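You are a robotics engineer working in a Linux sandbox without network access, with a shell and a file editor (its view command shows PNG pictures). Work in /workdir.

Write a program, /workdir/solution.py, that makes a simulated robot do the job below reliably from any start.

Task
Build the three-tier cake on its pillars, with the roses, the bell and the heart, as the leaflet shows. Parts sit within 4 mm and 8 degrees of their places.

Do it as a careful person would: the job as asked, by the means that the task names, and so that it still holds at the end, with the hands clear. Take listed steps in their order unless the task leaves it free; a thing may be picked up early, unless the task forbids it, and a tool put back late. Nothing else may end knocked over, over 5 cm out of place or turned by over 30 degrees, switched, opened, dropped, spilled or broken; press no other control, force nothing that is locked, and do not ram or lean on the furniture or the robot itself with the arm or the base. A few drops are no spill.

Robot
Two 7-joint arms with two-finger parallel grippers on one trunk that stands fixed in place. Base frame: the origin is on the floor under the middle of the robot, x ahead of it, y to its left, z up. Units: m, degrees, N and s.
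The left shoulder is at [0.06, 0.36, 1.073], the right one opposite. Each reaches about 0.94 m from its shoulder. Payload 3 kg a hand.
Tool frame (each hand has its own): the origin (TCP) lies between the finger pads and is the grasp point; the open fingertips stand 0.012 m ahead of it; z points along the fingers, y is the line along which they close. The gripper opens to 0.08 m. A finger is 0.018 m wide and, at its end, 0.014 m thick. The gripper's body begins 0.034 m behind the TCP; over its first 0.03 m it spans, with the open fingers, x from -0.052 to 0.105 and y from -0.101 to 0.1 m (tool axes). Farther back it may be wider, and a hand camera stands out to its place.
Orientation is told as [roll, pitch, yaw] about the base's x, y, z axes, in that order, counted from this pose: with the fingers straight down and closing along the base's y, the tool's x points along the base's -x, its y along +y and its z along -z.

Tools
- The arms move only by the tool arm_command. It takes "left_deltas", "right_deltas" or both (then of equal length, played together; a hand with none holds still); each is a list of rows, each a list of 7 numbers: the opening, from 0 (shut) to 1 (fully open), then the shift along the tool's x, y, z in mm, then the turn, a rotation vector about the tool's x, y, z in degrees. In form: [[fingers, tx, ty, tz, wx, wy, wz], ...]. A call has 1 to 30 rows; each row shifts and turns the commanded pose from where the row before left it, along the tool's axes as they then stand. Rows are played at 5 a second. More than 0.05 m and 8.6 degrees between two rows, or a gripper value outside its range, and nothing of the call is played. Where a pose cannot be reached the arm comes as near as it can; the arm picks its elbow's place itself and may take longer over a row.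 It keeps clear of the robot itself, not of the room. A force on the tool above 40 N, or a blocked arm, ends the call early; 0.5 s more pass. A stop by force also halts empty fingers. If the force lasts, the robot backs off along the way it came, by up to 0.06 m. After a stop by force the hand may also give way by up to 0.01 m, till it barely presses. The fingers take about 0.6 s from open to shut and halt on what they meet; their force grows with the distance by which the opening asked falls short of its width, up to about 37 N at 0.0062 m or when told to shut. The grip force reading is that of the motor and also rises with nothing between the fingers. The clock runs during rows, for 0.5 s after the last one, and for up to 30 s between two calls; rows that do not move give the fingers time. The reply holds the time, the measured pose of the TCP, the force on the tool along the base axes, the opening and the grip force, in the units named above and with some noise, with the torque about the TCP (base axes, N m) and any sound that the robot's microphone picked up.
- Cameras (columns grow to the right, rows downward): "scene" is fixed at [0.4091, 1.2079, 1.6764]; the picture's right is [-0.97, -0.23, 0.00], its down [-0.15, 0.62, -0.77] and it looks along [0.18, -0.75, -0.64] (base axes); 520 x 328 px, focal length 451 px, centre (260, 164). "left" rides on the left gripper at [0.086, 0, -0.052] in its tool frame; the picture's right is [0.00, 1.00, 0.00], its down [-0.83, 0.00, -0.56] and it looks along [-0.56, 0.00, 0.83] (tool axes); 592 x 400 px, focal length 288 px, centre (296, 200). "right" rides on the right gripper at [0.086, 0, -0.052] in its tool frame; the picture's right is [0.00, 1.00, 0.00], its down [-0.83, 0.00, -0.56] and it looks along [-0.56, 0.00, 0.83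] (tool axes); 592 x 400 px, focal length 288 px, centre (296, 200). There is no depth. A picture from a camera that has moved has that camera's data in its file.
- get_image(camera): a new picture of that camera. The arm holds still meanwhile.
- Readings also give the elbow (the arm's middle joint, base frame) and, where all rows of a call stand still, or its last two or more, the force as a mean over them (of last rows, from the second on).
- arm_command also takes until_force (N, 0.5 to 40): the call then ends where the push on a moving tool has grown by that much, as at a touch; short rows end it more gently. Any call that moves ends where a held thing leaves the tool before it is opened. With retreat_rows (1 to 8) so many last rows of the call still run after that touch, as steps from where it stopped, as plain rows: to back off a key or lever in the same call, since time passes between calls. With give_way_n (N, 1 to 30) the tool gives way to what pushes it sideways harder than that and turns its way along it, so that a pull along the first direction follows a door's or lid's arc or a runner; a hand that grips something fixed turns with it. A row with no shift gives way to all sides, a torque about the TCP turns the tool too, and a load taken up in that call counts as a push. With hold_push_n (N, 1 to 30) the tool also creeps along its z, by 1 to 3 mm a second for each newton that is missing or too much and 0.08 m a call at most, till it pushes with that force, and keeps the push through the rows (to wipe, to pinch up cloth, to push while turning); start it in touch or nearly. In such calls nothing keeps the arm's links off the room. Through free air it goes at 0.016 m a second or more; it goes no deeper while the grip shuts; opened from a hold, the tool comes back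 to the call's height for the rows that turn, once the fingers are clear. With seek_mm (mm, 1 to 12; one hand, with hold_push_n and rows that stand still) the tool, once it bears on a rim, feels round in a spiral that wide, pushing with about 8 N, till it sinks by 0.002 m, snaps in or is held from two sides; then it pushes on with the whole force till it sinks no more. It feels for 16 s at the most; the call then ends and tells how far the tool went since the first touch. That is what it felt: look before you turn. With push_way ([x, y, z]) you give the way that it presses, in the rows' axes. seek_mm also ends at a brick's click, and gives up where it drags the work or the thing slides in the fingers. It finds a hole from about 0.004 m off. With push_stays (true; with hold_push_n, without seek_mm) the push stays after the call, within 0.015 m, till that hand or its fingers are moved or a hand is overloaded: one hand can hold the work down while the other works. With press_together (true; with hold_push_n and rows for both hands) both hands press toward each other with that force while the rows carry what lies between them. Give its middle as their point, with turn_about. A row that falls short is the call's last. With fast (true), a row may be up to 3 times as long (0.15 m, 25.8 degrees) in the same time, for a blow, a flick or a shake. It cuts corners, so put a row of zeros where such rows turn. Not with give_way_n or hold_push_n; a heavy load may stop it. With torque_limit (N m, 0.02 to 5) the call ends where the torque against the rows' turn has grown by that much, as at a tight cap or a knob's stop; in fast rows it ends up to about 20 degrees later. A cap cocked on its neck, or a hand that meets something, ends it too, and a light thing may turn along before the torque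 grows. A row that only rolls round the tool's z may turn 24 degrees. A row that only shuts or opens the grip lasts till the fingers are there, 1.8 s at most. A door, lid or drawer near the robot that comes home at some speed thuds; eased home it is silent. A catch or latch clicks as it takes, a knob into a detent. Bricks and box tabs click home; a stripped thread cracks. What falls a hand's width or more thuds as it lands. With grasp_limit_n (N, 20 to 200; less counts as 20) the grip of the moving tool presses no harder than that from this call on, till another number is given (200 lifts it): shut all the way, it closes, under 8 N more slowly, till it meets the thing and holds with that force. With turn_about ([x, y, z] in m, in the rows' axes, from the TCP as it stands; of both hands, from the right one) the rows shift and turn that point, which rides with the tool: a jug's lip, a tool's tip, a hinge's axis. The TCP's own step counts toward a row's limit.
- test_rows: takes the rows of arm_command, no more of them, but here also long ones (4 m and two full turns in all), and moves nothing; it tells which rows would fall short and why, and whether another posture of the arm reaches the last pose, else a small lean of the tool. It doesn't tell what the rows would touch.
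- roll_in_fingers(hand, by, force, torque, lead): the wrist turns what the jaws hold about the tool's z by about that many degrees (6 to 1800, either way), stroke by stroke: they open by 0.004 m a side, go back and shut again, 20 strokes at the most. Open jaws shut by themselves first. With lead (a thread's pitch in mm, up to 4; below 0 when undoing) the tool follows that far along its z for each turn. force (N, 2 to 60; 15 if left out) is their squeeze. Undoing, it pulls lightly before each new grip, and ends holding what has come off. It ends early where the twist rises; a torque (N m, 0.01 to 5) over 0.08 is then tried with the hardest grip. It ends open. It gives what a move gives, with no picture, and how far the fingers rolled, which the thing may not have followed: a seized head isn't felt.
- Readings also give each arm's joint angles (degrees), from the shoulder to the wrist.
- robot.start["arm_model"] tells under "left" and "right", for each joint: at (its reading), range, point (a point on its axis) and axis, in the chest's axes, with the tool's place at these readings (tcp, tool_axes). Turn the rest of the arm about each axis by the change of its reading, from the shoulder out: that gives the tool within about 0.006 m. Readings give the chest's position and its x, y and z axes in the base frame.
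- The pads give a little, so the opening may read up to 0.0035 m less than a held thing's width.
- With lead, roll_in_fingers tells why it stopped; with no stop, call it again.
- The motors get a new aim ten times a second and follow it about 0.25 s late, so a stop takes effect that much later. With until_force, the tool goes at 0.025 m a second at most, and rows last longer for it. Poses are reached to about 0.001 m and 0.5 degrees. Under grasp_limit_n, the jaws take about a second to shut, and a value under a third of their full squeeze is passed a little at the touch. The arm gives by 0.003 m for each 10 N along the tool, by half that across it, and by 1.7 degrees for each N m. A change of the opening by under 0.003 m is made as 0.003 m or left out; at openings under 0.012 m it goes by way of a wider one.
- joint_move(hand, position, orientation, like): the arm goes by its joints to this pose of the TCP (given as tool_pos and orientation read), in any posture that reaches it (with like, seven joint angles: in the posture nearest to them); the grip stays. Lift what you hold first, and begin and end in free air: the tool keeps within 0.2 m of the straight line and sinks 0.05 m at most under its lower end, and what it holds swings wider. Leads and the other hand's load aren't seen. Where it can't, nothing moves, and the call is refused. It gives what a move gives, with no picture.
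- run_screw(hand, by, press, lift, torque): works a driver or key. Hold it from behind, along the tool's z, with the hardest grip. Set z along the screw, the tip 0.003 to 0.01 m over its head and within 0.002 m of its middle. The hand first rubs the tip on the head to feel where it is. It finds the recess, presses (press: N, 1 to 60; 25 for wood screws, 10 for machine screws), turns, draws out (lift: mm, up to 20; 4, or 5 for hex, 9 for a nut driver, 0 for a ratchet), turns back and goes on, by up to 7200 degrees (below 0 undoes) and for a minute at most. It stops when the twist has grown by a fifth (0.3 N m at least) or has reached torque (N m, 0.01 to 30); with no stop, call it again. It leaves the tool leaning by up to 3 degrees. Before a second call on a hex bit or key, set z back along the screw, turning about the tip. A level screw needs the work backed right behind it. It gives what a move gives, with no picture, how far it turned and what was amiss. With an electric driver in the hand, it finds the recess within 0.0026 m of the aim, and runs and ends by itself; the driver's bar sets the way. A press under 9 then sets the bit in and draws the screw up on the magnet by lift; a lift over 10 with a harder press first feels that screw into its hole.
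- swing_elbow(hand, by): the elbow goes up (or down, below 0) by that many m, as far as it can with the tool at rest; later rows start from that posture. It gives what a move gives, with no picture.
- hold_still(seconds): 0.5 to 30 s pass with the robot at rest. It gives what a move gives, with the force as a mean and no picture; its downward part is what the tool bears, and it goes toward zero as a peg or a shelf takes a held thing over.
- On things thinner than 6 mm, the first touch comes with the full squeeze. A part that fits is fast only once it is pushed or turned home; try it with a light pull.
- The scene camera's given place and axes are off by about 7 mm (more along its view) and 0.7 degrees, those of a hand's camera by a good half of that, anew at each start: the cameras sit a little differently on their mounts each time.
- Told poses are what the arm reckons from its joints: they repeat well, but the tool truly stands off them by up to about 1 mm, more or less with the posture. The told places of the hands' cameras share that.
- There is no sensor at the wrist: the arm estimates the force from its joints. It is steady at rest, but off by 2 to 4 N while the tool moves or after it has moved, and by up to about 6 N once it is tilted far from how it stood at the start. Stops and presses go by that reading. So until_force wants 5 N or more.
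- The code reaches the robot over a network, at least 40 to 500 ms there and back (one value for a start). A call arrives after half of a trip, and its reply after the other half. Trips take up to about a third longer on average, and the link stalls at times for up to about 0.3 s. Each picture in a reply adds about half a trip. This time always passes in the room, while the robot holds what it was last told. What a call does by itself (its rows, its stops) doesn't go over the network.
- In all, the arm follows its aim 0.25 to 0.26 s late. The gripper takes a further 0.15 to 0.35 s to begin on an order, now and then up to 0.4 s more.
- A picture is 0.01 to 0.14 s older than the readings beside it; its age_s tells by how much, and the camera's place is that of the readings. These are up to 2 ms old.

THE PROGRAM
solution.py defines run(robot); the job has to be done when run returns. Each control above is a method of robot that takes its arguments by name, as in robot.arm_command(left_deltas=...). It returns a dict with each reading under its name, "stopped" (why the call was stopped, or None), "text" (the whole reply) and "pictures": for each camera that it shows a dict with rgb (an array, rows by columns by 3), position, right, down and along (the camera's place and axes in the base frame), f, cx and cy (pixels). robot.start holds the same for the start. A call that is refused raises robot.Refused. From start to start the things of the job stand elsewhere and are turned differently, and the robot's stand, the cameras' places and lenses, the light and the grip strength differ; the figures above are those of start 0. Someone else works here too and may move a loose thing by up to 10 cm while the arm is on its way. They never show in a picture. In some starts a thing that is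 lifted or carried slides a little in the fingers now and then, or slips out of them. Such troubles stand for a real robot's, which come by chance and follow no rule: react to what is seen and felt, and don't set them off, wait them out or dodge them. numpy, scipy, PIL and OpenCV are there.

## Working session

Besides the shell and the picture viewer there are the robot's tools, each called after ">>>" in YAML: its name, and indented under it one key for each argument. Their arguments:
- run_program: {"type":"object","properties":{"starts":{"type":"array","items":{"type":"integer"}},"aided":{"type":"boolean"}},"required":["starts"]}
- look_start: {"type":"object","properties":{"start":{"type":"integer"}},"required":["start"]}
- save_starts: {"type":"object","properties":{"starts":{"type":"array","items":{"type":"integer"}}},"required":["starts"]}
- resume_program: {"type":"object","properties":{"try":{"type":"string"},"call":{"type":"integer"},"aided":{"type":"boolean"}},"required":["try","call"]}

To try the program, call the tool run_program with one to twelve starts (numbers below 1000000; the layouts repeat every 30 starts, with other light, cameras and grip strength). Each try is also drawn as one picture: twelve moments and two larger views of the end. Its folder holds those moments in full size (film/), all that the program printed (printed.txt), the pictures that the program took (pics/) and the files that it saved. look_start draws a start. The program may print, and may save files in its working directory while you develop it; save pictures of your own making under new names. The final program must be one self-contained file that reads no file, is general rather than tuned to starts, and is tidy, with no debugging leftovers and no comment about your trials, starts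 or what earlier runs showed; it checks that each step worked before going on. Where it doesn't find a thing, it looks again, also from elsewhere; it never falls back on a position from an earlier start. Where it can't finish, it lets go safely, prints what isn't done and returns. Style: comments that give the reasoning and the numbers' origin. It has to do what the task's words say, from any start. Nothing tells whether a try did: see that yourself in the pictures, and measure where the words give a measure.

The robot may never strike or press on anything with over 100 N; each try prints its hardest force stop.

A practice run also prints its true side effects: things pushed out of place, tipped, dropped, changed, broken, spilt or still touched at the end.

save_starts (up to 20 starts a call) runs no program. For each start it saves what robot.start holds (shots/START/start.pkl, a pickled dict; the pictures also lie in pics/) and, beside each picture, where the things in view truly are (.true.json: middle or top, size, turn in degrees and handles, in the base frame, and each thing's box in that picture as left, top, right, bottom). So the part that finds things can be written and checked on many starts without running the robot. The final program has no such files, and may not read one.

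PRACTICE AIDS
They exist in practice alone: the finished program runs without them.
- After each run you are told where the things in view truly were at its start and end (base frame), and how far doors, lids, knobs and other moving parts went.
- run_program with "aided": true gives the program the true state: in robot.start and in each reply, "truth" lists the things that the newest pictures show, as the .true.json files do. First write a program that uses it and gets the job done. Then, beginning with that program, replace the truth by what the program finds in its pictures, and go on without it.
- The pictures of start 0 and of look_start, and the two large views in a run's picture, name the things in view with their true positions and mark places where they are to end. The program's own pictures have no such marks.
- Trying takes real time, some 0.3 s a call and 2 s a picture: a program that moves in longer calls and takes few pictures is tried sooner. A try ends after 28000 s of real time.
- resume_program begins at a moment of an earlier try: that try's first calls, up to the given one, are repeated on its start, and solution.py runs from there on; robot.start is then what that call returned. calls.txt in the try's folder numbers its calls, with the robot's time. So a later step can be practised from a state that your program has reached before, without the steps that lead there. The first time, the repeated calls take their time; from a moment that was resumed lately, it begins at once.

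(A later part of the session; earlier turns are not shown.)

```bash
cd /workdir && cat src/d_job.py
```

```text
# ---------------------------------------------------------------- the job

class Job:
    def __init__(self, robot):
        self.robot = robot
        self.left, self.right = Hand(robot, 'left'), Hand(robot, 'right')
        self.mount = np.zeros(7)
        self.table = 0.74        # a usual height to begin the search with; survey() measures it
        self.edge = None
        self.cake = None         # the top of the highest tier that is in its place
        self.holes = BOTTOM_HOLES
        self.off_axis = np.zeros(3)    # of the middle tier, against the bottom one
        self.foam = self.foam_home = None
        self.twists = {}         # of the roses by which the foam was drawn, against the foam
        self.tray = self.tray_home = None
        self.waiting = [(part, slot) for part in PARTS for slot in part.slots]    # in the foam
        self.built = []          # round things on the cake: (place on it, height of the top, radius)
        self.hole_radius = 0.003    # of the top tier's hole
        self.hanging = 0.012     # how far the fingers, or the part in them, reach below the TCP

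    # ---- looking ----

    def look(self):
        return View(self.robot.get_image(camera='left')['pictures']['left'], self.mount)

    def way_over(self, point, axes):
        """Poses that take the left hand there over everything on the table."""
        left = self.left
        tallest = self.cake.at[2] + LONG_PILLAR.top - LONG_PILLAR.depth if self.cake else 0
        height = max(tallest + 0.02 + self.hanging, point[2]) if flat(point - left.at) > 0.01 else point[2]
        poses = [(at_height(left.at, height), left.axes)] if left.at[2] < height - 0.005 else []
        yaws = yaw_of(left.axes), yaw_of(axes)
        if np.ptp(yaws) > 150:    # the short way round might lead past the wrist's stop
            poses.append((at_height((left.at + point) / 2, height), upright(np.mean(yaws))))
        if point[2] < height:
            poses.append((at_height(point, height), axes))
        return poses + [(point, axes)]

    def park(self):
        """Takes the left hand into free air, and its arm back into its first posture."""
        left, pose = self.left, (LEFT_PARK, upright(0))
        left.play(left.rows(self.way_over(*pose), 0.04))
        if left.at[2] < LEFT_PARK[2] - 0.05:
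            raise Trouble('the left hand did not get into free air')
        left.swing(pose, left.first_posture)

    def travel(self, point, axes):
        """The arm picks its own posture and may drift to a joint's stop; then it starts afresh."""
        try:
            self.left.move(*self.way_over(point, axes))
        except Slipped:
            raise
        except Trouble:
            self.park()
            self.left.move(*self.way_over(point, axes))

    def locate(self, name, near, offset, find):
        """Finds a thing from `offset` in its own frame; failing that, from higher up and aside."""
        detours = [(-0.06, 0, 0.1), (-0.08, 0.15, 0.14), (-0.08, -0.15, 0.14), (-0.16, 0, 0.14)]
        detour = None
        for _ in range(9):
            point = near(*offset) + (detour or 0.0)
            self.travel(within_reach(at_height(point, min(point[2], 1.15))), upright(wrapped(near.yaw, 180)))
            place = find(self.look(), near)
            if place is None:
                if not detours:
                    break
                detour = detours.pop(0)
            elif detour is None and flat(place.at - near.at) < 0.03:
                return place
            else:
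                near, detour = place, None
        raise Trouble(f'the {name} was not found')

    def locate_tier(self, name, near, pattern, doubt=0.0):
        def find(view, near):
            match = match_tier(view, pattern, near, 0.3, 5, doubt=doubt)
            return match and match.place
        return self.locate(name, near, (0, 0, 0.12), find)

    def check_cake(self):
        """Finds the cake again. Roses tell its place less exactly than the bare holes did before."""
        def find(view, near):
            match = match_tier(view, self.holes, near, 0.3, 4, roses=True)
            return match and match.place
        if self.holes is None:
            cake = self.locate_top(self.cake)
        else:
            cake = self.locate('cake', self.cake, (-0.025, 0, 0.16), find)
        if flat(cake.at - self.cake.at) > 0.002 or abs(cake.yaw - self.cake.yaw) > 2:
            self.cake = cake

    def locate_foam(self):
        def find(view, near):
            match = match_foam(view, near, 0.3)
            return match and match.place
        self.foam = self.locate('foam', self.foam, (-0.06, 0, 0.15), find)

    def locate_tray(self):
        self.tray = self.locate('tray', self.tray, (-0.1, 0, 0.27),
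                                lambda view, near: find_tray(view, near, 0.11, 30))

    def survey(self):
        """Finds the bottom tier, and uses its holes to learn how the left camera really sits."""
        self.right.move((RIGHT_PARK, upright(0)))
        doubt = 0.024    # in height: the table's and, until it is calibrated, the camera's
        guess = Place(at_height(self.left.at + [0.1, 0, 0], self.table + BOTTOM_HEIGHT), 0)
        self.cake = self.locate_tier('bottom tier', guess, BOTTOM_HOLES, doubt)
        for _ in range(3):
            sightings = []
            # Turns about two different axes tell the camera's shift from its tilt.
            for yaw, lean, distance in ((0, -8, 0.1), (70, 0, 0.11), (50, 28, 0.1), (0, 30, 0.15),
                                        (-50, 28, 0.1), (-80, 0, 0.11), (0, 0, 0.17)):
                axes = upright(yaw, lean)
                self.left.move((self.cake.at - distance * axes[:, 2], axes))
                view = self.look()
                match = match_tier(view, BOTTOM_HOLES, self.cake, 0.2, 5, doubt=doubt)
                if match:
                    sightings.append((view, match))
            if len(sightings) >= 5:
                mount, cake, error = calibrate(sightings, self.cake)
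                if error < 1.5:
                    break
            self.cake = self.locate_tier('bottom tier', self.cake, BOTTOM_HOLES, doubt)
        else:
            raise Trouble('the camera could not be calibrated')
        self.mount, self.cake, self.table = mount, cake, cake.at[2] - BOTTOM_HEIGHT

        for ahead in (0.2, 0.3, 0.4):
            spot = at_height(cake.at - [ahead + 0.05, 0, 0], self.table)
            self.travel(spot + [0.03, 0, 0.2], upright(0, -30))
            self.edge = find_table_edge(self.look(), spot)
            if self.edge:
                break
        else:
            raise Trouble("the table's edge was not found")

        self.built = [((0, 0), self.table + BOARD_HEIGHT, BOARD_RADIUS), ((0, 0), cake.at[2], BOTTOM_RADIUS)]
        # The foam and the tray are looked for on either side of the cake.
        self.tray = Place(at_height(cake.at + [0, 0.32, 0], self.table + TRAY_RIM), 0)
        self.foam = Place(at_height(cake.at - [0, 0.3, 0], self.table + FOAM_HEIGHT), 0)
        self.locate_foam()
        self.foam_home = self.foam

    # ---- the foam ----

    def draw_foam_near(self):
        """Draws the foam by a front rose until the left hand reaches all that stands in it."""
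        left = self.left
        for _ in range(3):
            start = self.foam
            if reach(start(*LONG_PILLAR.slots[-1])) < LEANING_REACH:
                return
            slot, shift = plan_foam_drag(start, self.cake.at, self.edge)
            held = self.grasp(LARGE_ROSE, slot, 0, lean_for(start(*slot)))
            if held:
                left.slide([(left.at + shift, left.axes)], 0.008)
                self.foam = Place(start.at + shift, start.yaw)
            self.let_go(LARGE_ROSE)
            self.locate_foam()
            if held:
                self.twists[slot] = self.twists.get(slot, 0) + start.yaw - self.foam.yaw
        raise Trouble('the foam could not be drawn near enough')

    def put_foam_back(self):
        """Pushes the foam home with both open fingers, which hold its turn."""
        left, home = self.left, self.foam_home
        left.opening = FULL_OPENING
        self.park()
        for tries_left in (4, 3, 2, 1, 0):
            self.locate_foam()
            start = self.foam
            if flat(start.at - home.at) < 0.043 and abs(start.yaw - home.yaw) < 20:
                return
            if not tries_left:
                raise Trouble('the foam is not back in its place')
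            way = plan_foam_push(start, home)
            # The line of the push should pass between the fingers and through the foam's middle.
            ahead, aside, _ = start.local(way[-1].at)
            behind = (-FOAM_HALF[0] - 0.009, np.clip(-FOAM_HALF[0] * aside / ahead, -0.04, 0.04), -0.001)
            self.travel(start(*behind) - 0.012 * heading(start.yaw) + 0.03 * UP, upright(start.yaw))
            if left.feel((left.at - 0.03 * UP, left.axes), 0.005):
                left.slide([(place(*behind), upright(place.yaw)) for place in way], 0.005)
                left.shift(-0.01 * heading(way[-1].yaw))
                self.foam = way[-1]

    # ---- the small parts ----

    def grasp(self, part, slot, turn, lean):
        """Shuts the fingers on the part in the foam; says whether they hold it."""
        left = self.left
        point, axes = self.foam(*slot, part.grip - FOAM_DEPTH), upright(self.foam.yaw + turn, lean)
        left.opening = part.width + 0.018
        height = self.foam.at[2] + LONG_PILLAR.top - FOAM_DEPTH + 0.035
        left.move((at_height(left.at, height), axes), (at_height(point, height), axes))
        if foam_has_moved(self.look(), self.foam, self.foam(*slot)):
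            return False
        left.move((point + UP * (part.top - part.grip + 0.02), axes))
        if not left.feel((point, axes), 0.005):
            return False
        if not left.is_at((point, axes), 0.0008):
            left.move((point, axes))
        left.pinch(part.width)
        return self.holds(part)

    def holds(self, part):
        return abs(self.left.width - part.width) < 0.004

    def let_go(self, part):
        """Opens just enough to clear the part, but not its neighbours, and rises off it."""
        self.left.grip(part.width + 0.008)
        self.hanging = 0.012
        self.left.shift(UP * (part.top - part.grip + 0.03), step=0.015)

    def take(self, part, slot, turn, lean):
        """Lifts the part out of the foam. Returns where its tip is in the tool's frame."""
        left, misses = self.left, 0
        for _ in range(8):
            self.locate_foam()
            if self.grasp(part, slot, turn, lean):
                self.hanging = part.grip + 0.015
                left.play(left.rows([(left.at + UP * (FOAM_DEPTH + HOVER), left.axes)], 0.008))
                # However the part leans, its tip has risen straight out of the hole. Measuring that
                # hole as the one in the cake will be measured cancels the camera's errors.
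                view = self.look()
                holes = find_holes(view, self.foam(*slot), 0.01)
                tip = at_height(holes[0] if len(holes) else self.foam(*slot), left.at[2] - part.grip)
                off = find_tip(view, tip, part.hole, 0.002)
                slid = -off[2]
                if self.holds(part) and slid < 0.004:
                    return left.axes.T @ (tip + off - left.at)
                print(f'The {part.name} has slipped at the lift and is taken again.')
                if self.holds(part):    # by its very top: it goes back for a new grip
                    left.feel((left.at - UP * (HOVER + FOAM_DEPTH - slid - 0.003), left.axes), 0.002, 5)
            else:
                misses += 1
            self.let_go(part)
            if misses == 3:
                raise Slipped(f'the {part.name} is not in its slot')
        raise Trouble(f'the {part.name} could not be taken')

    def enter(self, part, mouth, axes):
        """Feels the tip into a hole, at whose mouth it is with the hand at `mouth`; says if it is in.

        At 5 mm a second the late stop adds 4 N at most. The second push is for a tip that has only
        glanced off the rim. A stem that leans in the fingers would bind further down, so the last
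        part of the way is left to its weight; the fingertips stay 3 mm over the icing.
        """
        left = self.left
        left.settle((mouth + 0.006 * UP, axes))
        deep = (mouth - UP * min(0.018, part.grip - 0.015), axes)
        for _ in range(2):
            if not left.play(left.rows([deep], 0.001), until_force=5):
                break
        return left.at[2] < mouth[2] - 0.012

    def stands_in(self, part, mouth, depth):
        """A rose that is in its hole shows its head over it; any other part hides the hole."""
        for _ in range(2):
            view = self.look()
            if part in (LARGE_ROSE, SMALL_ROSE):
                if any(flat(rose[:3] - mouth) < 0.006 for rose in find_roses(view, mouth - UP * depth, 0.03)):
                    return True
            elif not len(find_holes(view, mouth, 0.008)):
                return True
            self.left.shift([-0.02, 0, 0.04])
        return False

    def insert(self, part, tip, hole, turn, lean, in_foam=False):
        """Stands the held part, whose tip is at `tip` in the tool's frame, in a hole of the cake or the foam."""
        left = self.left
        # The pointed tips find a hole from 1.5 mm off. One camera can't tell a tip that is further
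        # ahead from one that is higher, so after a miss the hole is felt for in that direction first.
        nudges = [(0, 0), (0, 0), (1, 0), (-1, 0), (2, 0), (-2, 0), (0, 1), (0, -1), (3, 0), (-3, 0)]
        # The pads keep a tip from going sideways; it is far aside only in a part that was regripped.
        depth, aside, find_again = (FOAM_DEPTH, 0.006, self.locate_foam) if in_foam else \
            (part.depth, 0.0012, self.check_cake)
        for nudge in nudges:
            bed = self.foam if in_foam else self.cake
            axes = upright(bed.yaw + turn, lean)
            self.travel(bed(*hole, HOVER) - axes @ tip, axes)
            view = self.look()
            if left.is_empty():
                raise Slipped(f'the {part.name} has slipped out')
            holes = find_holes(view, bed(*hole), 0.014)
            if not len(holes):
                find_again()
                continue
            off = find_tip(view, left.at + left.axes @ tip, part.hole, aside)
            mouth = holes[0, :3] - axes @ (tip + 0.002 * np.array([*nudge, 0])) - off
            left.move((at_height(mouth, left.at[2]), axes))
            if self.enter(part, mouth, axes):
                self.let_go(part)
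                if not self.stands_in(part, holes[0, :3], depth):
                    raise Slipped(f'the {part.name} is not in its hole')
                return
            print(f'The {part.name} has missed its hole and is aimed again.')
            left.shift(0.015 * UP, step=0.006)
< truncated lines 299-459 >
...       around = self.left.at
        for _ in range(4):
            self.left.grip(FULL_OPENING)
            self.hanging = 0.012
            fallen = self.search(part, around)
            if fallen is None:
                return False
            pick, head, stem = self.pick_up(part, fallen)
            if pick.handy:
                self.insert(part, self.regrip(part, head, stem, lean), slot, turn, lean, in_foam=True)
                return True
            around = self.lay_down(part, pick, head, stem)
        raise Trouble(f'the {part.name} could not be turned the right way')

    # ---- the tray ----

    def move_tray(self, goal, hand_turn, beside_middle=False, slack=0.015):
        """Pinches the tray's front wall and slides it to `goal`, keeping clear of the cake."""
        def pinch(tray, lift=0.0):
            # While the middle tier is there, the wall is free only near its right end, and the
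            # hand leans to lift its camera over the cake. Fingertips are 6 mm down the wall.
            axes = upright(tray.yaw + hand_turn, -25 * beside_middle)
            return tray(0.0013 - TRAY_HALF[0], -0.1045 * beside_middle, 0.0065 + lift), axes

        def on_the_way(share):
            # A tray that is turned lags in the pinch, so it gets more room in the middle of its way.
            # There its front is also raised a little, lest the hand press it onto the table.
            middle = np.sin(np.pi * share)
            room = 0.01 + 0.0005 * abs(goal.yaw - self.tray.yaw) * middle
            return pinch(clear_of_cake(self.tray.towards(goal, share), self.cake.at, room), 0.0015 * middle)

        left = self.left
        for _ in range(4):
            left.opening = 0.026
            self.travel(*pinch(self.tray, 0.025))
            if left.feel(pinch(self.tray), 0.005):
                left.grip(0, grasp_limit_n=200)
                if 0.001 < left.width < 0.006:
                    left.slide([on_the_way(share) for share in np.linspace(0, 1, 17)[1:]], 0.012)
                    self.tray = goal
                left.grip(0.026)
            left.shift(0.03 * UP)
            self.locate_tray()
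            if flat(self.tray.at - goal.at) < slack and abs(self.tray.yaw - goal.yaw) < 330 * slack:
                return
        raise Trouble('the tray could not be moved')

    def bring_tray(self, yaw, hand_turn, beside_middle=False):
        """Brings the tray as near to the right arm as the table's edge and the cake allow."""
        self.locate_tray()
        self.tray_home = self.tray_home or self.tray
        spot = Place([self.edge + OVERHANG_MARGIN, self.cake.at[1], self.tray.at[2]], yaw)
        self.move_tray(clear_of_cake(spot, self.cake.at), hand_turn, beside_middle)

    def put_tray_back(self):
        """Turns the tray back first, away from the cake, and then pushes it straight home."""
        home = Place(self.tray_home.at + [0, 0.01, 0], self.tray_home.yaw)
        self.park()
        self.locate_tray()
        self.move_tray(Place([self.tray.at[0], *home.at[1:]], home.yaw), 90, slack=0.03)
        self.move_tray(home, 90, slack=0.025)

    # ---- the upper tiers ----

    def sight_top_hole(self, feet):
        """The camera's place and the top tier's one hole, as it appears at the expected height."""
        view = self.look()
        holes = find_holes(view, feet(z=TOP.height), 0.025)
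        if len(holes) != 1:
            raise Trouble(f'the {TOP.name} is not where it should be')
        return view.at, holes[0]

    def sight_tier(self, tier, feet):
        """The middle of the top of a tier whose feet are expected at `feet`, and the place of its feet.

        The top tier's hole gives its distance by its size, but neither its turn nor its tilt.
        """
        if tier is TOP:
            camera, hole = self.sight_top_hole(feet)
            top = camera + (hole[:3] - camera) * self.hole_radius / hole[4]
            return top, Place(hole[:3] - tier.height * UP, feet.yaw)
        view = self.look()
        match = match_tier(view, MIDDLE_HOLES, feet.raised(tier.height), 0.08, 2)
        if not match:
            raise Trouble(f'the {tier.name} is not where it should be')
        top, axis = tier_in_space(view, match)
        return top.at, Place(top.at - tier.height * axis, top.yaw)

    def locate_on_tray(self, tier):
        near = Place(at_height(self.tray(*tier.on_tray), self.table + RISER + tier.height), self.tray.yaw)
        if tier is MIDDLE:
            top = self.locate_tier(tier.name, near, MIDDLE_HOLES)
        else:
            top = self.locate_top(near)
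        return Place(top(z=-tier.height), top.yaw)

    def locate_top(self, near):
        def find(view, near):
            holes = find_holes(view, near.at, 0.04)
            return Place(holes[0, :3], near.yaw) if len(holes) == 1 else None
        return self.locate(TOP.name, near, (0.02, 0, 0.07), find)

    def take_up(self, cradle, feet):
        """Slides the fingers under the tier and lifts it off its riser. Returns where it stood."""
        tier, inside = cradle.tier, np.array(cradle.tier.inside)
        cradle.go(0.03, at=feet(z=-0.002))
        cradle.go(0.02, back=0.025)
        for tries_left in (2, 1, 0):
            _, seen = self.sight_tier(tier, feet)
            feet = Place(at_height(seen.at, feet.at[2]), seen.yaw)
            cradle.go(0.006, at=feet(z=-0.002), yaw=feet.yaw, back=0)
            cradle.go(0.002, inside=inside)
            _, before = self.sight_tier(tier, feet)
            cradle.go(0.003, at=feet(z=0.009))
            _, after = self.sight_tier(tier, cradle.feet())
            lean = after.at - before.at
            if flat(lean) < 0.0014 or tier is MIDDLE or not tries_left:
                break
            # The top tier has little rim to spare. It leans toward a finger that is not in far enough.
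            cradle.go(0.003, at=feet(z=-0.002))
            cradle.go(0.003, inside=(-0.001, -0.001))
            inside[np.argmin([lean @ heading(feet.yaw + turn) for turn in cradle.turns])] += 0.0012
        # Clear of the riser, the fingers go in fully.
        cradle.go(0.006, at=feet(z=0.02), pitch=cradle.low_pitch())
        cradle.go(0.002, inside=(Cradle.SNUG, Cradle.SNUG))
        cradle.go(0.012, at=feet(z=0.07), pitch=(tier.carrying, tier.carrying))
        if self.sight_tier(tier, cradle.feet())[0][2] < feet.at[2] + tier.height + 0.035:
            raise Trouble(f'the {tier.name} was not lifted')
        if tier is TOP:    # its height is known now, which tells how large its hole looks in this light
            self.hole_radius = self.sight_top_hole(cradle.feet())[1][4]
        return feet

    def set_down(self, cradle, seat):
        """Lowers the tier's sockets onto the pegs and draws the fingers out from under it."""
        tier, hover = cradle.tier, PEG + 0.003
        # The right fingers are over roses and stay above them. The left ones, between roses, go on
        # down, so the tier drops onto the pegs on their side first.
        over_roses = cradle.depth() - tier.room + 0.0003
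        for x, y, yaw in ((0, 0, 0), (0, 0, 2.5), (0, 0, -2.5), (0.002, 0, 0), (-0.002, 0, 0),
                          (0, 0.002, 0), (0, -0.002, 0), (0, 0, 5), (0, 0, -5)):
            cradle.go(0.004, at=at_height(cradle.hold.at, seat.at[2] + hover), rise=(0, 0))
            for _ in range(3):
                _, seen = self.sight_tier(tier, cradle.feet())
                off, turn = at_height(seat(x, y) - seen.at, 0), seat.yaw + yaw - seen.yaw
                if flat(off) < 0.0006 and abs(turn) < 0.7:
                    break
                cradle.go(0.002, at=cradle.hold.at + off, yaw=cradle.hold.yaw + turn)
            cradle.go(0.0015, rise=(over_roses - hover, over_roses - hover))
            cradle.go(0.0015, rise=(-0.0005 - hover, over_roses - hover))
            cradle.go(0.002, inside=(-0.003, -0.01))
            top, _ = self.sight_tier(tier, seat)
            if top[2] < seat.at[2] + tier.height + PEG / 2 and flat(top - seat.at) < 0.005:
                return
            cradle.go(0.002, rise=(-0.002 - hover, over_roses - 0.001 - hover))
            cradle.go(0.002, inside=(Cradle.SNUG, Cradle.SNUG))
        raise Trouble(f'the {tier.name} did not go onto its pillars')

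    def centre(self, cradle, seat):
        """On their way out the right fingers drag the tier to the end of its 2 mm of play. Their
        ends push its plate back to the middle, while the left camera watches from above."""
        tier, way = cradle.tier, heading(cradle.hold.yaw + cradle.turns[1])
        ahead, _, up = spin('y', tier.carrying) @ ([0.012, 0, 0] - Cradle.CORNER[::-1])
        cradle.go(0.006, back=0.025)
        cradle.go(0.02, at=seat.at, rise=(0.09, PLATE - up), inside=(-0.02, -ahead - 0.007), back=0)
        depth = -0.001
        for _ in range(4):
            _, feet = self.sight_tier(tier, seat)
            short = (seat.at - feet.at) @ way
            if short < 0.0007:
                break
            if cradle.hold.inside[1] > -ahead - 0.006:
                depth = min(depth + short, 0.002)
            cradle.go(0.0015, inside=(-0.02, depth - ahead))
        cradle.go(0.006, inside=(-0.02, -ahead - 0.015))

    def abandon(self, cradle, feet):
        """Stands a tier that still lies on the fingers back on its riser, and draws them out."""
        tier = cradle.tier
        if min(cradle.hold.inside) > 0:
            if cradle.hold.at[2] > feet.at[2] + 0.02:
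                cradle.go(0.004, at=cradle.hold.at + 0.03 * UP, rise=(0, 0))
                cradle.go(0.012, at=at_height(feet.at, cradle.hold.at[2]), yaw=feet.yaw)
                cradle.go(0.012, at=feet(z=0.02), pitch=cradle.low_pitch())
                cradle.go(0.002, inside=tier.inside)
            cradle.go(0.003, at=feet(z=-0.002), pitch=tier.pitch)
        cradle.go(0.006, back=0.04)

    def withdraw(self):
        """Takes both hands away from a tier, the right one first, back along its fingers."""
        left, right = self.left, self.right
        right.shift(-0.13 * right.axes[:, 2])
        right.play(right.rows([(right.at + 0.06 * UP, right.axes)], 0.04))    # as far as the left arm lets it
        right.swing((RIGHT_READY, upright(0)), right.first_posture)
        right.move((RIGHT_PARK, upright(0)))
        over = at_height(left.at, max(left.at[2] + 0.04, self.cake.at[2] + 0.05))
        left.move((over, left.axes), (over - [0.05, 0, 0], upright(60)))
        self.park()

    def reach_for(self, tier, turns, postures):
        """Brings both hands over the tier on the tray. Returns them and the place of its feet."""
        feet = self.locate_on_tray(tier)
        cradle = Cradle((self.left, self.right), tier, turns,
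                        Hold(feet(z=0.08), feet.yaw, tier.pitch, (-0.001, -0.001), (0, 0), 0.08))
        self.left.opening = self.right.opening = FULL_OPENING
        self.travel(at_height(cradle.aims[0][0], 1.0), upright(feet.yaw + turns[0] + 180))
        self.left.swing(cradle.aims[0], postures[0])
        self.right.move((RIGHT_READY, upright(0)))
        self.right.swing(cradle.aims[1], postures[1])
        return cradle, feet

    def is_still_there(self, tier, feet):
        try:
            return flat(self.sight_tier(tier, feet)[1].at - feet.at) < 0.015
        except Trouble:
            return False

    def set_tier(self, tier, tray_yaw, hand_turn, turns, postures):
        for _ in range(3):
            self.bring_tray(tray_yaw, hand_turn, beside_middle=tier is MIDDLE)
            self.check_cake()
            cradle, feet = self.reach_for(tier, turns, postures)
            if self.is_still_there(tier, feet):
                break
            self.withdraw()
        else:
            raise Trouble(f'the {tier.name} does not stay where it is')
        seat = self.cake.raised(tier.storey)
        try:
            feet = self.take_up(cradle, feet)
            high = seat(z=PEG + 0.03)
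            cradle.go(0.012, at=at_height(cradle.hold.at, high[2]))
            cradle.go(0.012, at=high, yaw=seat.yaw)
            self.set_down(cradle, seat)
        except Trouble:
            self.abandon(cradle, feet)
            self.withdraw()
            raise
        self.cake = seat.raised(tier.height)
        self.built += [((0, 0), seat.at[2] + FEET + PLATE, tier.plate), ((0, 0), self.cake.at[2], tier.plate - LEDGE)]
        # The two storeys' play should not add up, so the top tier makes up for half the middle one's.
        self.centre(cradle, Place(seat.at - self.off_axis / 2, seat.yaw))
        self.withdraw()

    def set_middle_tier(self):
        self.set_tier(MIDDLE, 35, 90, (-98, 42), ([-41, 30, 9, 134, 72, 48, 22], [29, 80, 40, 66, -60, 9, -180]))
        seat, self.holes = self.cake, MIDDLE_HOLES
        self.cake = self.locate_tier(MIDDLE.name, seat, self.holes)
        if flat(self.cake.at - seat.at) < 0.004:    # any more, and the whole cake has been moved
            self.off_axis = at_height(self.cake.at - seat.at, 0)

    def set_top_tier(self):
        turn = min(65, 66 - self.cake.yaw)
        self.set_tier(TOP, 15 - turn, -90, (turn - 150, turn),
                      ([-12, 49, -5, 94, 40, 80, 25], [55, 76, -2, 51, -72, 18, -91]))
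        self.holes = None
        self.cake = self.locate_top(self.cake)

    # ---- the whole ----

    def give_up(self):
        """Lowers what the left hand still holds until it touches, lets it go and clears the table."""
        left = self.left
        if left.opening == 0:
            if not left.is_empty():
                left.feel((at_height(left.at, self.table + 0.016), left.axes), 0.002, 5)
            left.grip(left.width + 0.012)
        self.hanging = 0.012
        self.park()

    def steps(self):
        return [
            ('finding the bottom tier', self.survey),
            ('drawing the foam nearer', self.draw_foam_near),
            ('the bell', lambda: self.set_part(BELL, BELL.slots[0], (0, 0))),
            ('the large roses', lambda: self.set_roses(LARGE_ROSE)),
            ('the long pillars', self.set_long_pillars),
            ('the middle tier', self.set_middle_tier),
            ('the small roses', lambda: self.set_roses(SMALL_ROSE)),
            ('the short pillars', self.set_short_pillars),
            ('the top tier', self.set_top_tier),
            ('the heart', lambda: self.set_part(HEART, HEART.slots[0], (0, 0), -90)),
            ('putting the tray back', self.put_tray_back),
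            ('putting the foam back', self.put_foam_back),
            ('taking the hand away', self.park),
        ]


def run(robot):
    job = Job(robot)
    steps = job.steps()
    try:
        while steps:
            steps[0][1]()
            steps.pop(0)
        print('The cake is built.')
    except (Trouble, robot.Refused) as trouble:
        print(f'Stopped: {trouble}. Not done: ' + ', '.join(name for name, _ in steps))
        with suppress(Trouble, robot.Refused):
            job.give_up()
```

```bash
cd /workdir && sed -n 296,462p src/d_job.py
```

```text
                return
            print(f'The {part.name} has missed its hole and is aimed again.')
            left.shift(0.015 * UP, step=0.006)
        raise Trouble(f'the {part.name} did not go into its hole')

    def set_part(self, part, slot, hole, turn=0):
        """Takes a part from its slot to its hole. The hand is turned by `turn` against both."""
        lean, lost = lean_for(self.foam(*slot), self.cake(*hole)), False
        self.waiting.remove((part, slot))
        for _ in range(5):
            try:
                if lost and not self.fetch(part, slot, turn, lean):    # then it may have fallen into a hole
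                    self.travel(self.cake(*hole, part.top - part.depth + 0.03), upright(self.cake.yaw + turn, lean))
                    if self.stands_in(part, self.cake(*hole), part.depth):
                        break
                tip = self.take(part, slot, turn + self.twists.get(slot, 0), lean)
                try:
                    self.insert(part, tip, hole, turn, lean)
                    break
                except Slipped:
                    raise
                except Trouble as trouble:
                    print(f'It goes back for a new grip: {trouble}.')
                    self.insert(part, tip, slot, turn, lean, in_foam=True)
                    lost = False
            except Slipped as slip:
                print(f'It is looked for: {slip}.')
                lost = True
        else:
            raise Trouble(f'the {part.name} could not be set')
        self.built.append((hole, self.cake.at[2] + part.top - part.depth, part.width / 2))

    def set_roses(self, part):
        # A rose is not quite round. Turned by 15 degrees the pads lie flat on it, so it can't roll.
        for slot, hole in zip(part.slots, self.holes[4:8, :2]):
            self.set_part(part, slot, hole, -15)

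    def set_long_pillars(self):
        # Far holes first, so the camera never hangs over a pillar; and the pillar nearest to the
        # cake first, as the hand's body reaches over the cake while taking it. For the farthest
        # pillars the hand turns, so that it leans straight away from the shoulder.
        for slot, hole, turn in zip(LONG_PILLAR.slots, self.holes[:4, :2], (0, 0, -30, -30)):
            self.set_part(LONG_PILLAR, slot, hole, turn)

    def set_short_pillars(self):
        # Only along its diagonal is there room for the fingers between the small roses. Turned to
        # the right, the hand's body points at the cake, so then it takes the pillars far from it.
        for index, hole, turn in zip((3, 0, 1, 2), self.holes[:4, :2], (-45, 45, 45, -45)):
            self.set_part(SHORT_PILLAR, SHORT_PILLAR.slots[index], hole, turn)

    # ---- a part that has fallen ----

    def blocks(self):
        """What is known to stand about: the wide things that a part may lie on, and the small parts."""
        posts = [Block(Place(at_height(self.cake(*place), top), 0), 0, radius) for place, top, radius in self.built]
        wide = [Block(Place([self.edge + 1, 0, self.table], 0), 1, 0), Block(self.foam, FOAM_HALF, 0),
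                Block(self.tray.raised(RISER + MIDDLE.height - TRAY_RIM), TRAY_HALF, 0)]
        small = [Block(Place(self.foam(*slot, part.top - FOAM_DEPTH), self.foam.yaw),
                       (0, OUTLINE[part.name][:, 1].max() - part.width / 2), part.width / 2)
                 for part, slot in self.waiting]
        return wide + [post for post in posts if post.radius > 0.02], \
            small + [post for post in posts if post.radius <= 0.02]

    def sight_fallen(self, part, around, half, yaws):
        """Looks at a square of the table from several sides, and finds what looks most like the part."""
        views, height = [], max(self.table + 0.18, self.cake.at[2] + 0.075)
        for yaw in yaws:
            self.travel(within_reach(at_height(around - 0.04 * heading(yaw), height)), upright(yaw))
            views.append(self.look())
        wide, small = self.blocks()
        floor = Place(around, 0).points(list(product(np.arange(-half, half, 0.003), repeat=2)))
        floor[:, 2] = relief(wide, floor)
        fallen = find_fallen(part, views, floor[(floor[:, 2] > 0) & (relief(small + wide, floor) == floor[:, 2])])
        fallen.head[2] = max(fallen.head[2], relief(wide, fallen.head) + 0.0045)    # the heart lies lowest
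        return fallen

    def search(self, part, around):
        """Looks for a lying part about a point, then all round the cake. A find counts when it shows
        again from other sides. Parts score 0.4 to 0.6, other patterns mostly less."""
        for middle in (around, self.foam.at, self.cake(-0.1, 0.05), self.cake(0.08, -0.12)):
            guess = self.sight_fallen(part, middle, 0.15, (0, 55, -55))
            if guess.score > 0.33:
                fallen = self.sight_fallen(part, guess.head, 0.02, (25, -25, -85, 85))
                if fallen.score > 0.4 and fallen.stem @ guess.stem > 0.8:
                    return fallen
        return None

    def pick_up(self, part, fallen):
        """Takes up a lying part. Returns the pick, and the part's head and stem in the tool's frame."""
        left = self.left
        pick = plan_pick(part, fallen, sum(self.blocks(), []))
        if pick is None:
            raise Trouble(f'the fingers can not get at the {part.name} where it lies')
        left.opening = pick.width + 0.012
        self.travel(pick.at + 0.045 * UP, pick.axes)
        left.settle((pick.at + 0.03 * UP, pick.axes))
        left.feel((pick.at, pick.axes), 0.003, 5)
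        left.pinch(pick.width)
        head, stem = left.axes.T @ (fallen.head - left.at), left.axes.T @ fallen.stem
        self.hanging = part.top
        left.shift(0.06 * UP, step=0.008)
        if left.is_empty():
            raise Slipped(f'the {part.name} was not taken up')
        return pick, head, stem

    def lay_down(self, part, pick, head, stem):
        """Lays the held part on the bare table before the cake, with its stem as level as may be."""
        left, blocks = self.left, sum(self.blocks(), [])
        spot = np.array([self.edge + 0.05, self.cake.at[1] - 0.06, self.table + OUTLINE[part.name][:, 1].max()])
        at, axes, _ = min(clear_poses(spot, head, 0, pick.width + 0.012, blocks),
                          key=lambda pose: abs(pose[1][2] @ stem) + 60 * pose[2])
        self.travel(at + 0.03 * UP, axes)
        left.feel((at, axes), 0.003, 5)
        left.grip(pick.width + 0.012)
        self.hanging = 0.012
        left.shift(0.05 * UP, step=0.015)
        return spot

    def regrip(self, part, head, stem, lean):
        """The right hand holds the part by its stem while the left one takes it anew, from its top.

        The hands face each other, slanting down by 25 degrees, and the stem points straight up
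        between them. Then the right hand rolls over, which points the head at the left one. That
        grips crosswise, so each pair of pads squares the part in one direction. Returns the tip's
        place in the left tool's frame.
        """
        left, right = self.left, self.right
        held_at = part.depth - 0.015    # the right fingertips reach 13 mm further
        stem_width = 2 * OUTLINE[part.name][0, 1]
        taking = slanted(90, 25)
        giving = taking @ spin('z', 180)
        upward = giving @ taking.T @ -UP    # from the tip to the head, after the roll
        showing = frame(UP, heading(-90)) @ frame(stem, UP).T
        crosswise = slanted(-90, 40) @ spin('z', 90) @ spin('y', -lean)
        grip = part.grip + 0.003    # on the safe side of the heart's thick neck
        self.park()
        left.swing((HANDOVER - (OUTLINE[part.name][4, 0] - held_at) * UP - showing @ head, showing),
                   [0, 0, 30, 135, 90, 55, -30])
        right.opening = stem_width + 0.025
        right.swing((HANDOVER - 0.08 * taking[:, 2], taking), [60, -5, -25, 138, 94, 46, 52])
        try:
            right.feel((HANDOVER, taking), 0.005)
            right.pinch(stem_width)
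            if right.is_empty():
                raise Trouble(f'the right hand did not find the stem of the {part.name}')
            left.grip(left.width + 0.016)
            left.shift(-0.08 * showing[:, 2])
            right.move((HANDOVER, taking @ spin('z', -90)), (HANDOVER, giving))
            left.opening = part.width + 0.018
            point = HANDOVER + (grip - held_at) * upward
            left.move((point + 0.08 * upward, crosswise))
            left.feel((point, crosswise), 0.005)
            left.pinch(part.width)
            tip = left.axes.T @ (right.at - held_at * upward - left.at)
        finally:
            right.grip(stem_width + 0.025)
            right.shift(-0.08 * right.axes[:, 2])
            right.swing((RIGHT_PARK, upright(0)), right.first_posture)
            left.swing((LEFT_PARK, upright(0)), left.first_posture)
        return tip

    def fetch(self, part, slot, turn, lean):
        """Finds a part that has fallen and stands it in its slot again. Says whether it was found."""
        around = self.left.at
        for _ in range(4):
            self.left.grip(FULL_OPENING)
            self.hanging = 0.012
```

```bash
cd /workdir && cat src/c_move.py
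```

```text
# ---------------------------------------------------------------- moving

class Hand:
    """One arm. A pose is (point, axes); every move is reckoned from the measured pose, so that
    the same move made again takes out what the joints' friction left over."""

    def __init__(self, robot, name):
        self.robot, self.name = robot, name
        self.opening = FULL_OPENING
        self.read(robot.start)
        self.first_posture = self.joints

    def read(self, reply):
        self.at = np.array(reply[f'{self.name}_tool_pos'])
        self.axes = Rotation.from_euler('xyz', reply[f'{self.name}_orientation'], degrees=True) \
            .as_matrix() @ FINGERS_DOWN
        self.joints = reply[f'{self.name}_joint angles']
        self.width = reply[f'{self.name}_width']
        self.force = np.array(reply[f'{self.name}_force'])

    def rows(self, poses, step, turn=8.0, start=None):
        """Rows through the poses, each at most `step` long and turning by at most `turn`."""
        (at, axes), rows = start or (self.at, self.axes), []
        for point, goal in poses:
            rotation = Rotation.from_matrix(axes.T @ goal).as_rotvec(degrees=True)
            count = int(np.ceil(max(np.linalg.norm(point - at) / step, np.linalg.norm(rotation) / turn, 1)))
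            for _ in range(count):
                shift = axes.T @ (point - at) * 1000 / count
                rows.append([float(v) for v in (self.opening / FULL_OPENING, *shift, *rotation / count)])
                axes = axes @ Rotation.from_rotvec(rotation / count, degrees=True).as_matrix()
            at = point
        return rows

    def play(self, rows, **options):
        """Returns why the rows were stopped, or None."""
        for first in range(0, len(rows), 30):
            reply = self.robot.arm_command(**{f'{self.name}_deltas': rows[first:first + 30]}, **options)
            self.read(reply)
            if reply['stopped']:
                return reply['stopped']
        return None

    def is_at(self, pose, slack=0.006):
        turn = Rotation.from_matrix(self.axes.T @ pose[1]).magnitude()
        return np.linalg.norm(self.at - pose[0]) < slack and turn < np.radians(4)

    def is_empty(self):
        """Whether the fingers have shut on nothing; the thinnest stem reads 4 mm."""
        return self.width < 0.002

    def move(self, *poses, step=0.04):
        stopped = self.play(self.rows(poses, step))
        if stopped and self.opening == 0 and 'left the tool' in stopped:
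            raise Slipped(f'the {self.name} hand has lost its part')
        if stopped or not self.is_at(poses[-1]):
            raise Trouble(f'the {self.name} hand did not get to {poses[-1][0].round(3)} ({stopped})')

    def slide(self, poses, step):
        """Moves with a thing that slides on the table. If that catches, goes on from where it is."""
        for _ in range(3):
            if not self.play(self.rows(poses, step)):
                break
            poses = poses[np.argmin([np.linalg.norm(pose[0] - self.at) for pose in poses]):]

    def shift(self, offset, step=0.04):
        self.move((self.at + offset, self.axes), step=step)

    def settle(self, pose):
        """Poses are only reached to about 1 mm; a second try takes out most of what is left."""
        self.move(pose)
        if not self.is_at(pose, 0.0008):
            self.move(pose)

    def feel(self, pose, step, force=6):
        """Moves to the pose unless something is in the way; says whether it got there.

        The force is only estimated from the joints, so a stop counts once it comes again on the spot.
        """
        for _ in range(4):
            before = self.at
            if not self.play(self.rows([pose], step), until_force=force):
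                return self.is_at(pose)
            if np.linalg.norm(self.at - before) < 0.0015 or np.linalg.norm(self.force) > 1.5 * force:
                break
        return self.is_at(pose, 0.002)

    def grip(self, opening, **options):
        self.opening = min(opening, FULL_OPENING)
        self.play([[self.opening / FULL_OPENING, 0, 0, 0, 0, 0, 0]], **options)

    def pinch(self, width):
        """Shuts on a thing with the gentlest grip there is. Under 6 mm the first touch would come
        with the full squeeze, so there the jaws are brought up in steps first."""
        if width < 0.01:
            self.play([[opening / FULL_OPENING, 0, 0, 0, 0, 0, 0] for opening in width + np.array(
                [0.01, 0.0055, 0.0055, 0.0015, 0.0015, 0.0015])], grasp_limit_n=20)
        self.grip(0, grasp_limit_n=20)

    def swing(self, pose, posture):
        """Goes to the pose by the joints, into the posture nearest to the one given."""
        orientation = Rotation.from_matrix(pose[1] @ FINGERS_DOWN).as_euler('xyz', degrees=True)
        for _ in range(3):
            with suppress(self.robot.Refused):
                self.read(self.robot.joint_move(hand=self.name, position=pose[0].tolist(),
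                                                orientation=orientation.tolist(), like=list(posture)))
            if self.is_at(pose):
                return
            self.shift([-0.03, 0, 0.03])    # there may be a way from elsewhere
        raise Trouble(f'the {self.name} arm did not swing to {pose[0].round(3)}')


def reach(point):
    return flat(point[:2] - SHOULDER['left'])


def within_reach(point):
    """The point, drawn in to where the left hand can still point straight down."""
    return at_height(SHOULDER['left'] + (point[:2] - SHOULDER['left']) * min(1, UPRIGHT_REACH / reach(point)),
                     point[2])


def lean_for(*points):
    """The lean that draws the wrist in far enough to reach the points."""
    return float(np.clip(np.degrees((max(map(reach, points)) - UPRIGHT_REACH) / WRIST), 0, 18))


# How the hands hold a tier: the place of its feet; for each hand its pitch, how far its pads are in
# under the rim and how much higher it is; and how far both are drawn back along their fingers.
Hold = namedtuple('Hold', 'at yaw pitch inside rise back')


class Cradle:
    """The open fingers of both hands under a tier's plate.

    The fingers must slant, or the hands would strike the tray. A plate whose rim lies on such
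    slopes creeps off them, so they go in further, until its flat underside lies on the back corners
    of the four pads. That level stretch is 7.5 mm long. The rows follow on from the poses last asked
    for, since each correction would jog the tier.
    """
    CORNER = np.array([0.009, 0, -0.0065])    # of a pad, 18.5 mm long, in the tool's frame
    SNUG = 0.0055

    def __init__(self, hands, tier, turns, hold):
        self.hands, self.tier, self.turns, self.hold = hands, tier, turns, hold
        self.aims = self.poses(hold)

    def feet(self):
        return Place(self.hold.at, self.hold.yaw)

    def low_pitch(self):
        """The hands' pitch just over the riser: a little flatter, which parts their cameras."""
        return np.maximum(self.tier.carrying, np.subtract(self.tier.pitch, 8))

    def depth(self):
        """How far the fingertips reach below the plate."""
        return -(spin('y', self.tier.carrying) @ [0.012 - self.CORNER[2], 0, -0.018])[2]

    def poses(self, hold):
        rim = np.sqrt(self.tier.plate ** 2 - (FULL_OPENING / 2) ** 2)
        poses = []
        for turn, pitch, inside, rise in zip(self.turns, hold.pitch, hold.inside, hold.rise):
            axes = slanted(hold.yaw + turn, pitch)
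            corner = hold.at + (FEET + rise) * UP - (rim - inside) * heading(hold.yaw + turn)
            poses.append((corner - axes @ self.CORNER - hold.back * axes[:, 2], axes))
        return poses

    def play(self, steps):
        """Plays one row for each pair of poses. A tier that is set down ends a call early."""
        for _ in range(4):
            left, right = (hand.rows([pair[i] for pair in steps], 1, 180, self.aims[i])
                           for i, hand in enumerate(self.hands))
            reply = self.hands[0].robot.arm_command(left_deltas=left, right_deltas=right)
            for hand in self.hands:
                hand.read(reply)
            self.aims = [(hand.at, hand.axes) for hand in self.hands] if reply['stopped'] else steps[-1]
            if not reply['stopped'] or max(np.linalg.norm(hand.force) for hand in self.hands) > 20:
                break
            steps = steps[np.argmin([np.linalg.norm(pair[0][0] - self.aims[0][0]) for pair in steps]):]
        if not all(hand.is_at(pose) for hand, pose in zip(self.hands, steps[-1])):
            raise Trouble(f'the hands did not follow with the {self.tier.name} ({reply["stopped"]})')

    def go(self, step, **changes):
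        """Changes the hold. Each call gathers and loses speed softly; its longest row is `step`."""
        start, goal = self.hold, self.hold._replace(**changes)
        length = max(np.linalg.norm(there[0] - here[0] - 0.2 * share * (there[1] - here[1])[:, 2])
                     for there, here in zip(self.poses(goal), self.poses(start)) for share in (0, 1))
        count = int(np.pi / 2 * length / step) + 2    # the way of the fingers, or of the wrists
        calls = -(-count // 30)
        for call in range(calls):
            shares = (call + (1 - np.cos(np.linspace(0, np.pi, -(-count // calls) + 1)[1:])) / 2) / calls
            self.play([self.poses(Hold(*(a + share * np.subtract(b, a) for a, b in zip(start, goal))))
                       for share in shares])
        self.hold = goal


def hand_points(opening):
    """Points at most 8 mm apart all through a hand, in its frame. The fingers flare toward the palm."""
    boxes = list(HAND_BOXES)
    for way in (1, -1):
        for thickness, span in ((0.014, (-0.008, 0.012)), (0.02, (-0.02, -0.008)), (0.026, (-0.034, -0.02))):
            boxes.append(((-0.009, 0.009), (way * opening / 2, way * (opening / 2 + thickness)), span))
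    grids = [np.meshgrid(*(np.linspace(*span, int(np.ptp(span) / 0.008) + 2) for span in box)) for box in boxes]
    return np.vstack([np.stack(grid, -1).reshape(-1, 3) for grid in grids])


def can_hand_over(stem):
    """Whether the other hand gets at a stem that points this way in the tool's frame. It must stand
    out between the fingers, and not too far back toward the block or, on its side, the camera."""
    return abs(stem[1]) < 0.3 and (-0.25 if stem[0] > 0 else -0.5) < stem[2] < 0.7


def clear_poses(point, offset, bearing, opening, blocks):
    """Poses of the left hand, turned and leaning in many ways, that bring the spot `offset` of its frame
    over the point. Each is raised till it is 1.5 mm clear of the blocks, and comes with that rise."""
    hand = hand_points(opening)
    for yaw, lean in product(wrapped(bearing + np.arange(0, 360, 15)), range(-50, 41, 10)):
        axes = upright(yaw, lean)
        at = point - axes @ offset
        if yaw < 120 and reach(at - WRIST * axes[:, 2]) < UPRIGHT_REACH:
            body = at + hand @ axes.T
            rise = max(0, np.max(relief(blocks, body, 0.003) + 0.0015 - body[:, 2]))
            yield at + rise * UP, axes, rise


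# How a lying part is taken up: the hand's pose, the part's width there, and whether the other hand
# can take it over from that grip.
Pick = namedtuple('Pick', 'at axes width handy')


def plan_pick(part, fallen, blocks):
    """The best way to take up a lying part, by its head or else by its stem, or None."""
    heights, radii = OUTLINE[part.name].T
    bearing = np.degrees(np.arctan2(fallen.stem[1], fallen.stem[0]))
    best = (np.inf, None)
    for by_head, height, width in ((True, heights[4], 2 * radii.max()), (False, heights[0], 2 * radii[0])):
        point = fallen.head + (heights[4] - height) * fallen.stem
        for at, axes, rise in clear_poses(point, [0, 0, 0.002], bearing, width + 0.012, blocks):
            stem = axes.T @ fallen.stem
            handy = by_head and can_hand_over(stem)
            cost = 3 * (not handy) + 3 * abs(stem[1]) + abs(stem[2]) + abs(axes[2, 0]) + 100 * rise
            if rise < 0.0085 and abs(stem[1]) < 0.75 and cost < best[0]:    # the pads end 10 mm past that spot
                best = (cost, Pick(at, axes, width, handy))
    return best[1]


def plan_foam_drag(foam, cake, edge):
    """Which front rose to draw the foam by, and where to, so that the farthest pillar is nearest.

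    A slab that is drawn by one point trails like a cart, with its axle about 0.14 m behind.
    """
    def plane(point):
        return complex(point[0], point[1])

    shifts = (np.arange(-0.25, 0.05, 0.004)[:, None] + 1j * np.arange(-0.1, 0.2, 0.004)).ravel()
    room = min(0.015, foam.gap(FOAM_HALF, cake) - BOARD_RADIUS - 0.001)
    best = (np.inf, None, None)
    for slot in LARGE_ROSE.slots:
        start, arm = plane(foam(*slot)), -plane(slot) / abs(plane(slot))
        axle, allowed = start + 0.14 * arm * np.exp(1j * np.radians(foam.yaw)), True
        for share in np.linspace(0.05, 1, 20):
            grip = start + share * shifts
            axle = grip + 0.14 * (axle - grip) / abs(axle - grip)
            turn = (axle - grip) / 0.14 / arm
            centre = grip - turn * plane(slot)
            board = (plane(cake) - centre) / turn
            gap = np.hypot(*np.maximum(abs(np.array([board.real, board.imag])) - FOAM_HALF[:, None], 0))
            allowed &= (gap - BOARD_RADIUS > room) & (centre.real > edge + OVERHANG_MARGIN)
        far = abs(centre + turn * plane(LONG_PILLAR.slots[-1]) - plane(SHOULDER['left']))
        # The less it has to turn, the less the guess about the axle matters, and the less it goes
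        # aside, the easier it is pushed back.
        effort = 0.1 * abs(np.angle(turn) - np.radians(foam.yaw)) + 0.05 * abs(shifts) + 0.3 * abs(shifts.imag)
        cost = np.where(allowed, np.maximum(far, LEANING_REACH - 0.025) + effort, np.inf)
        if cost.min() < best[0]:
            best = (cost.min(), slot, shifts[cost.argmin()])
    if best[1] is None:
        raise Trouble('there is no room to draw the foam nearer')
    return best[1], np.array([best[2].real, best[2].imag, 0])


def plan_foam_push(start, home):
    """Places for the foam on its way home. It will go only about 15 degrees aside from the way it
    points, so it is steered like a cart. The leaflet stands close behind its old place, so its far
    corners stop short of that."""
    ahead, aside, _ = home.local(start.at) * -1
    bearing = np.degrees(np.arctan2(aside, max(ahead, 0.01)))
    steer = np.clip(bearing - np.clip(bearing, -15, 15), -20, 20)
    goal = Place(home(-0.008 - FOAM_HALF[1] * abs(np.sin(np.radians(steer / 2)))), home.yaw + steer / 2)
    way = [start.towards(goal, share) for share in np.linspace(0, 1, 13)]
    bend = 1.5 * (home.yaw + steer - (start.yaw + goal.yaw) / 2) * (steer != 0)
    return [Place(place.at, place.yaw + bend * np.sin(np.pi * i / 12)) for i, place in enumerate(way)]


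def clear_of_cake(tray, cake, room=0.01):
    """The tray's place, shifted to the left until there is that much room to the cake's board."""
    while tray.gap(TRAY_HALF, cake) < BOARD_RADIUS + room:
        tray = Place(tray.at + [0, 0.001, 0], tray.yaw)
    return tray
```

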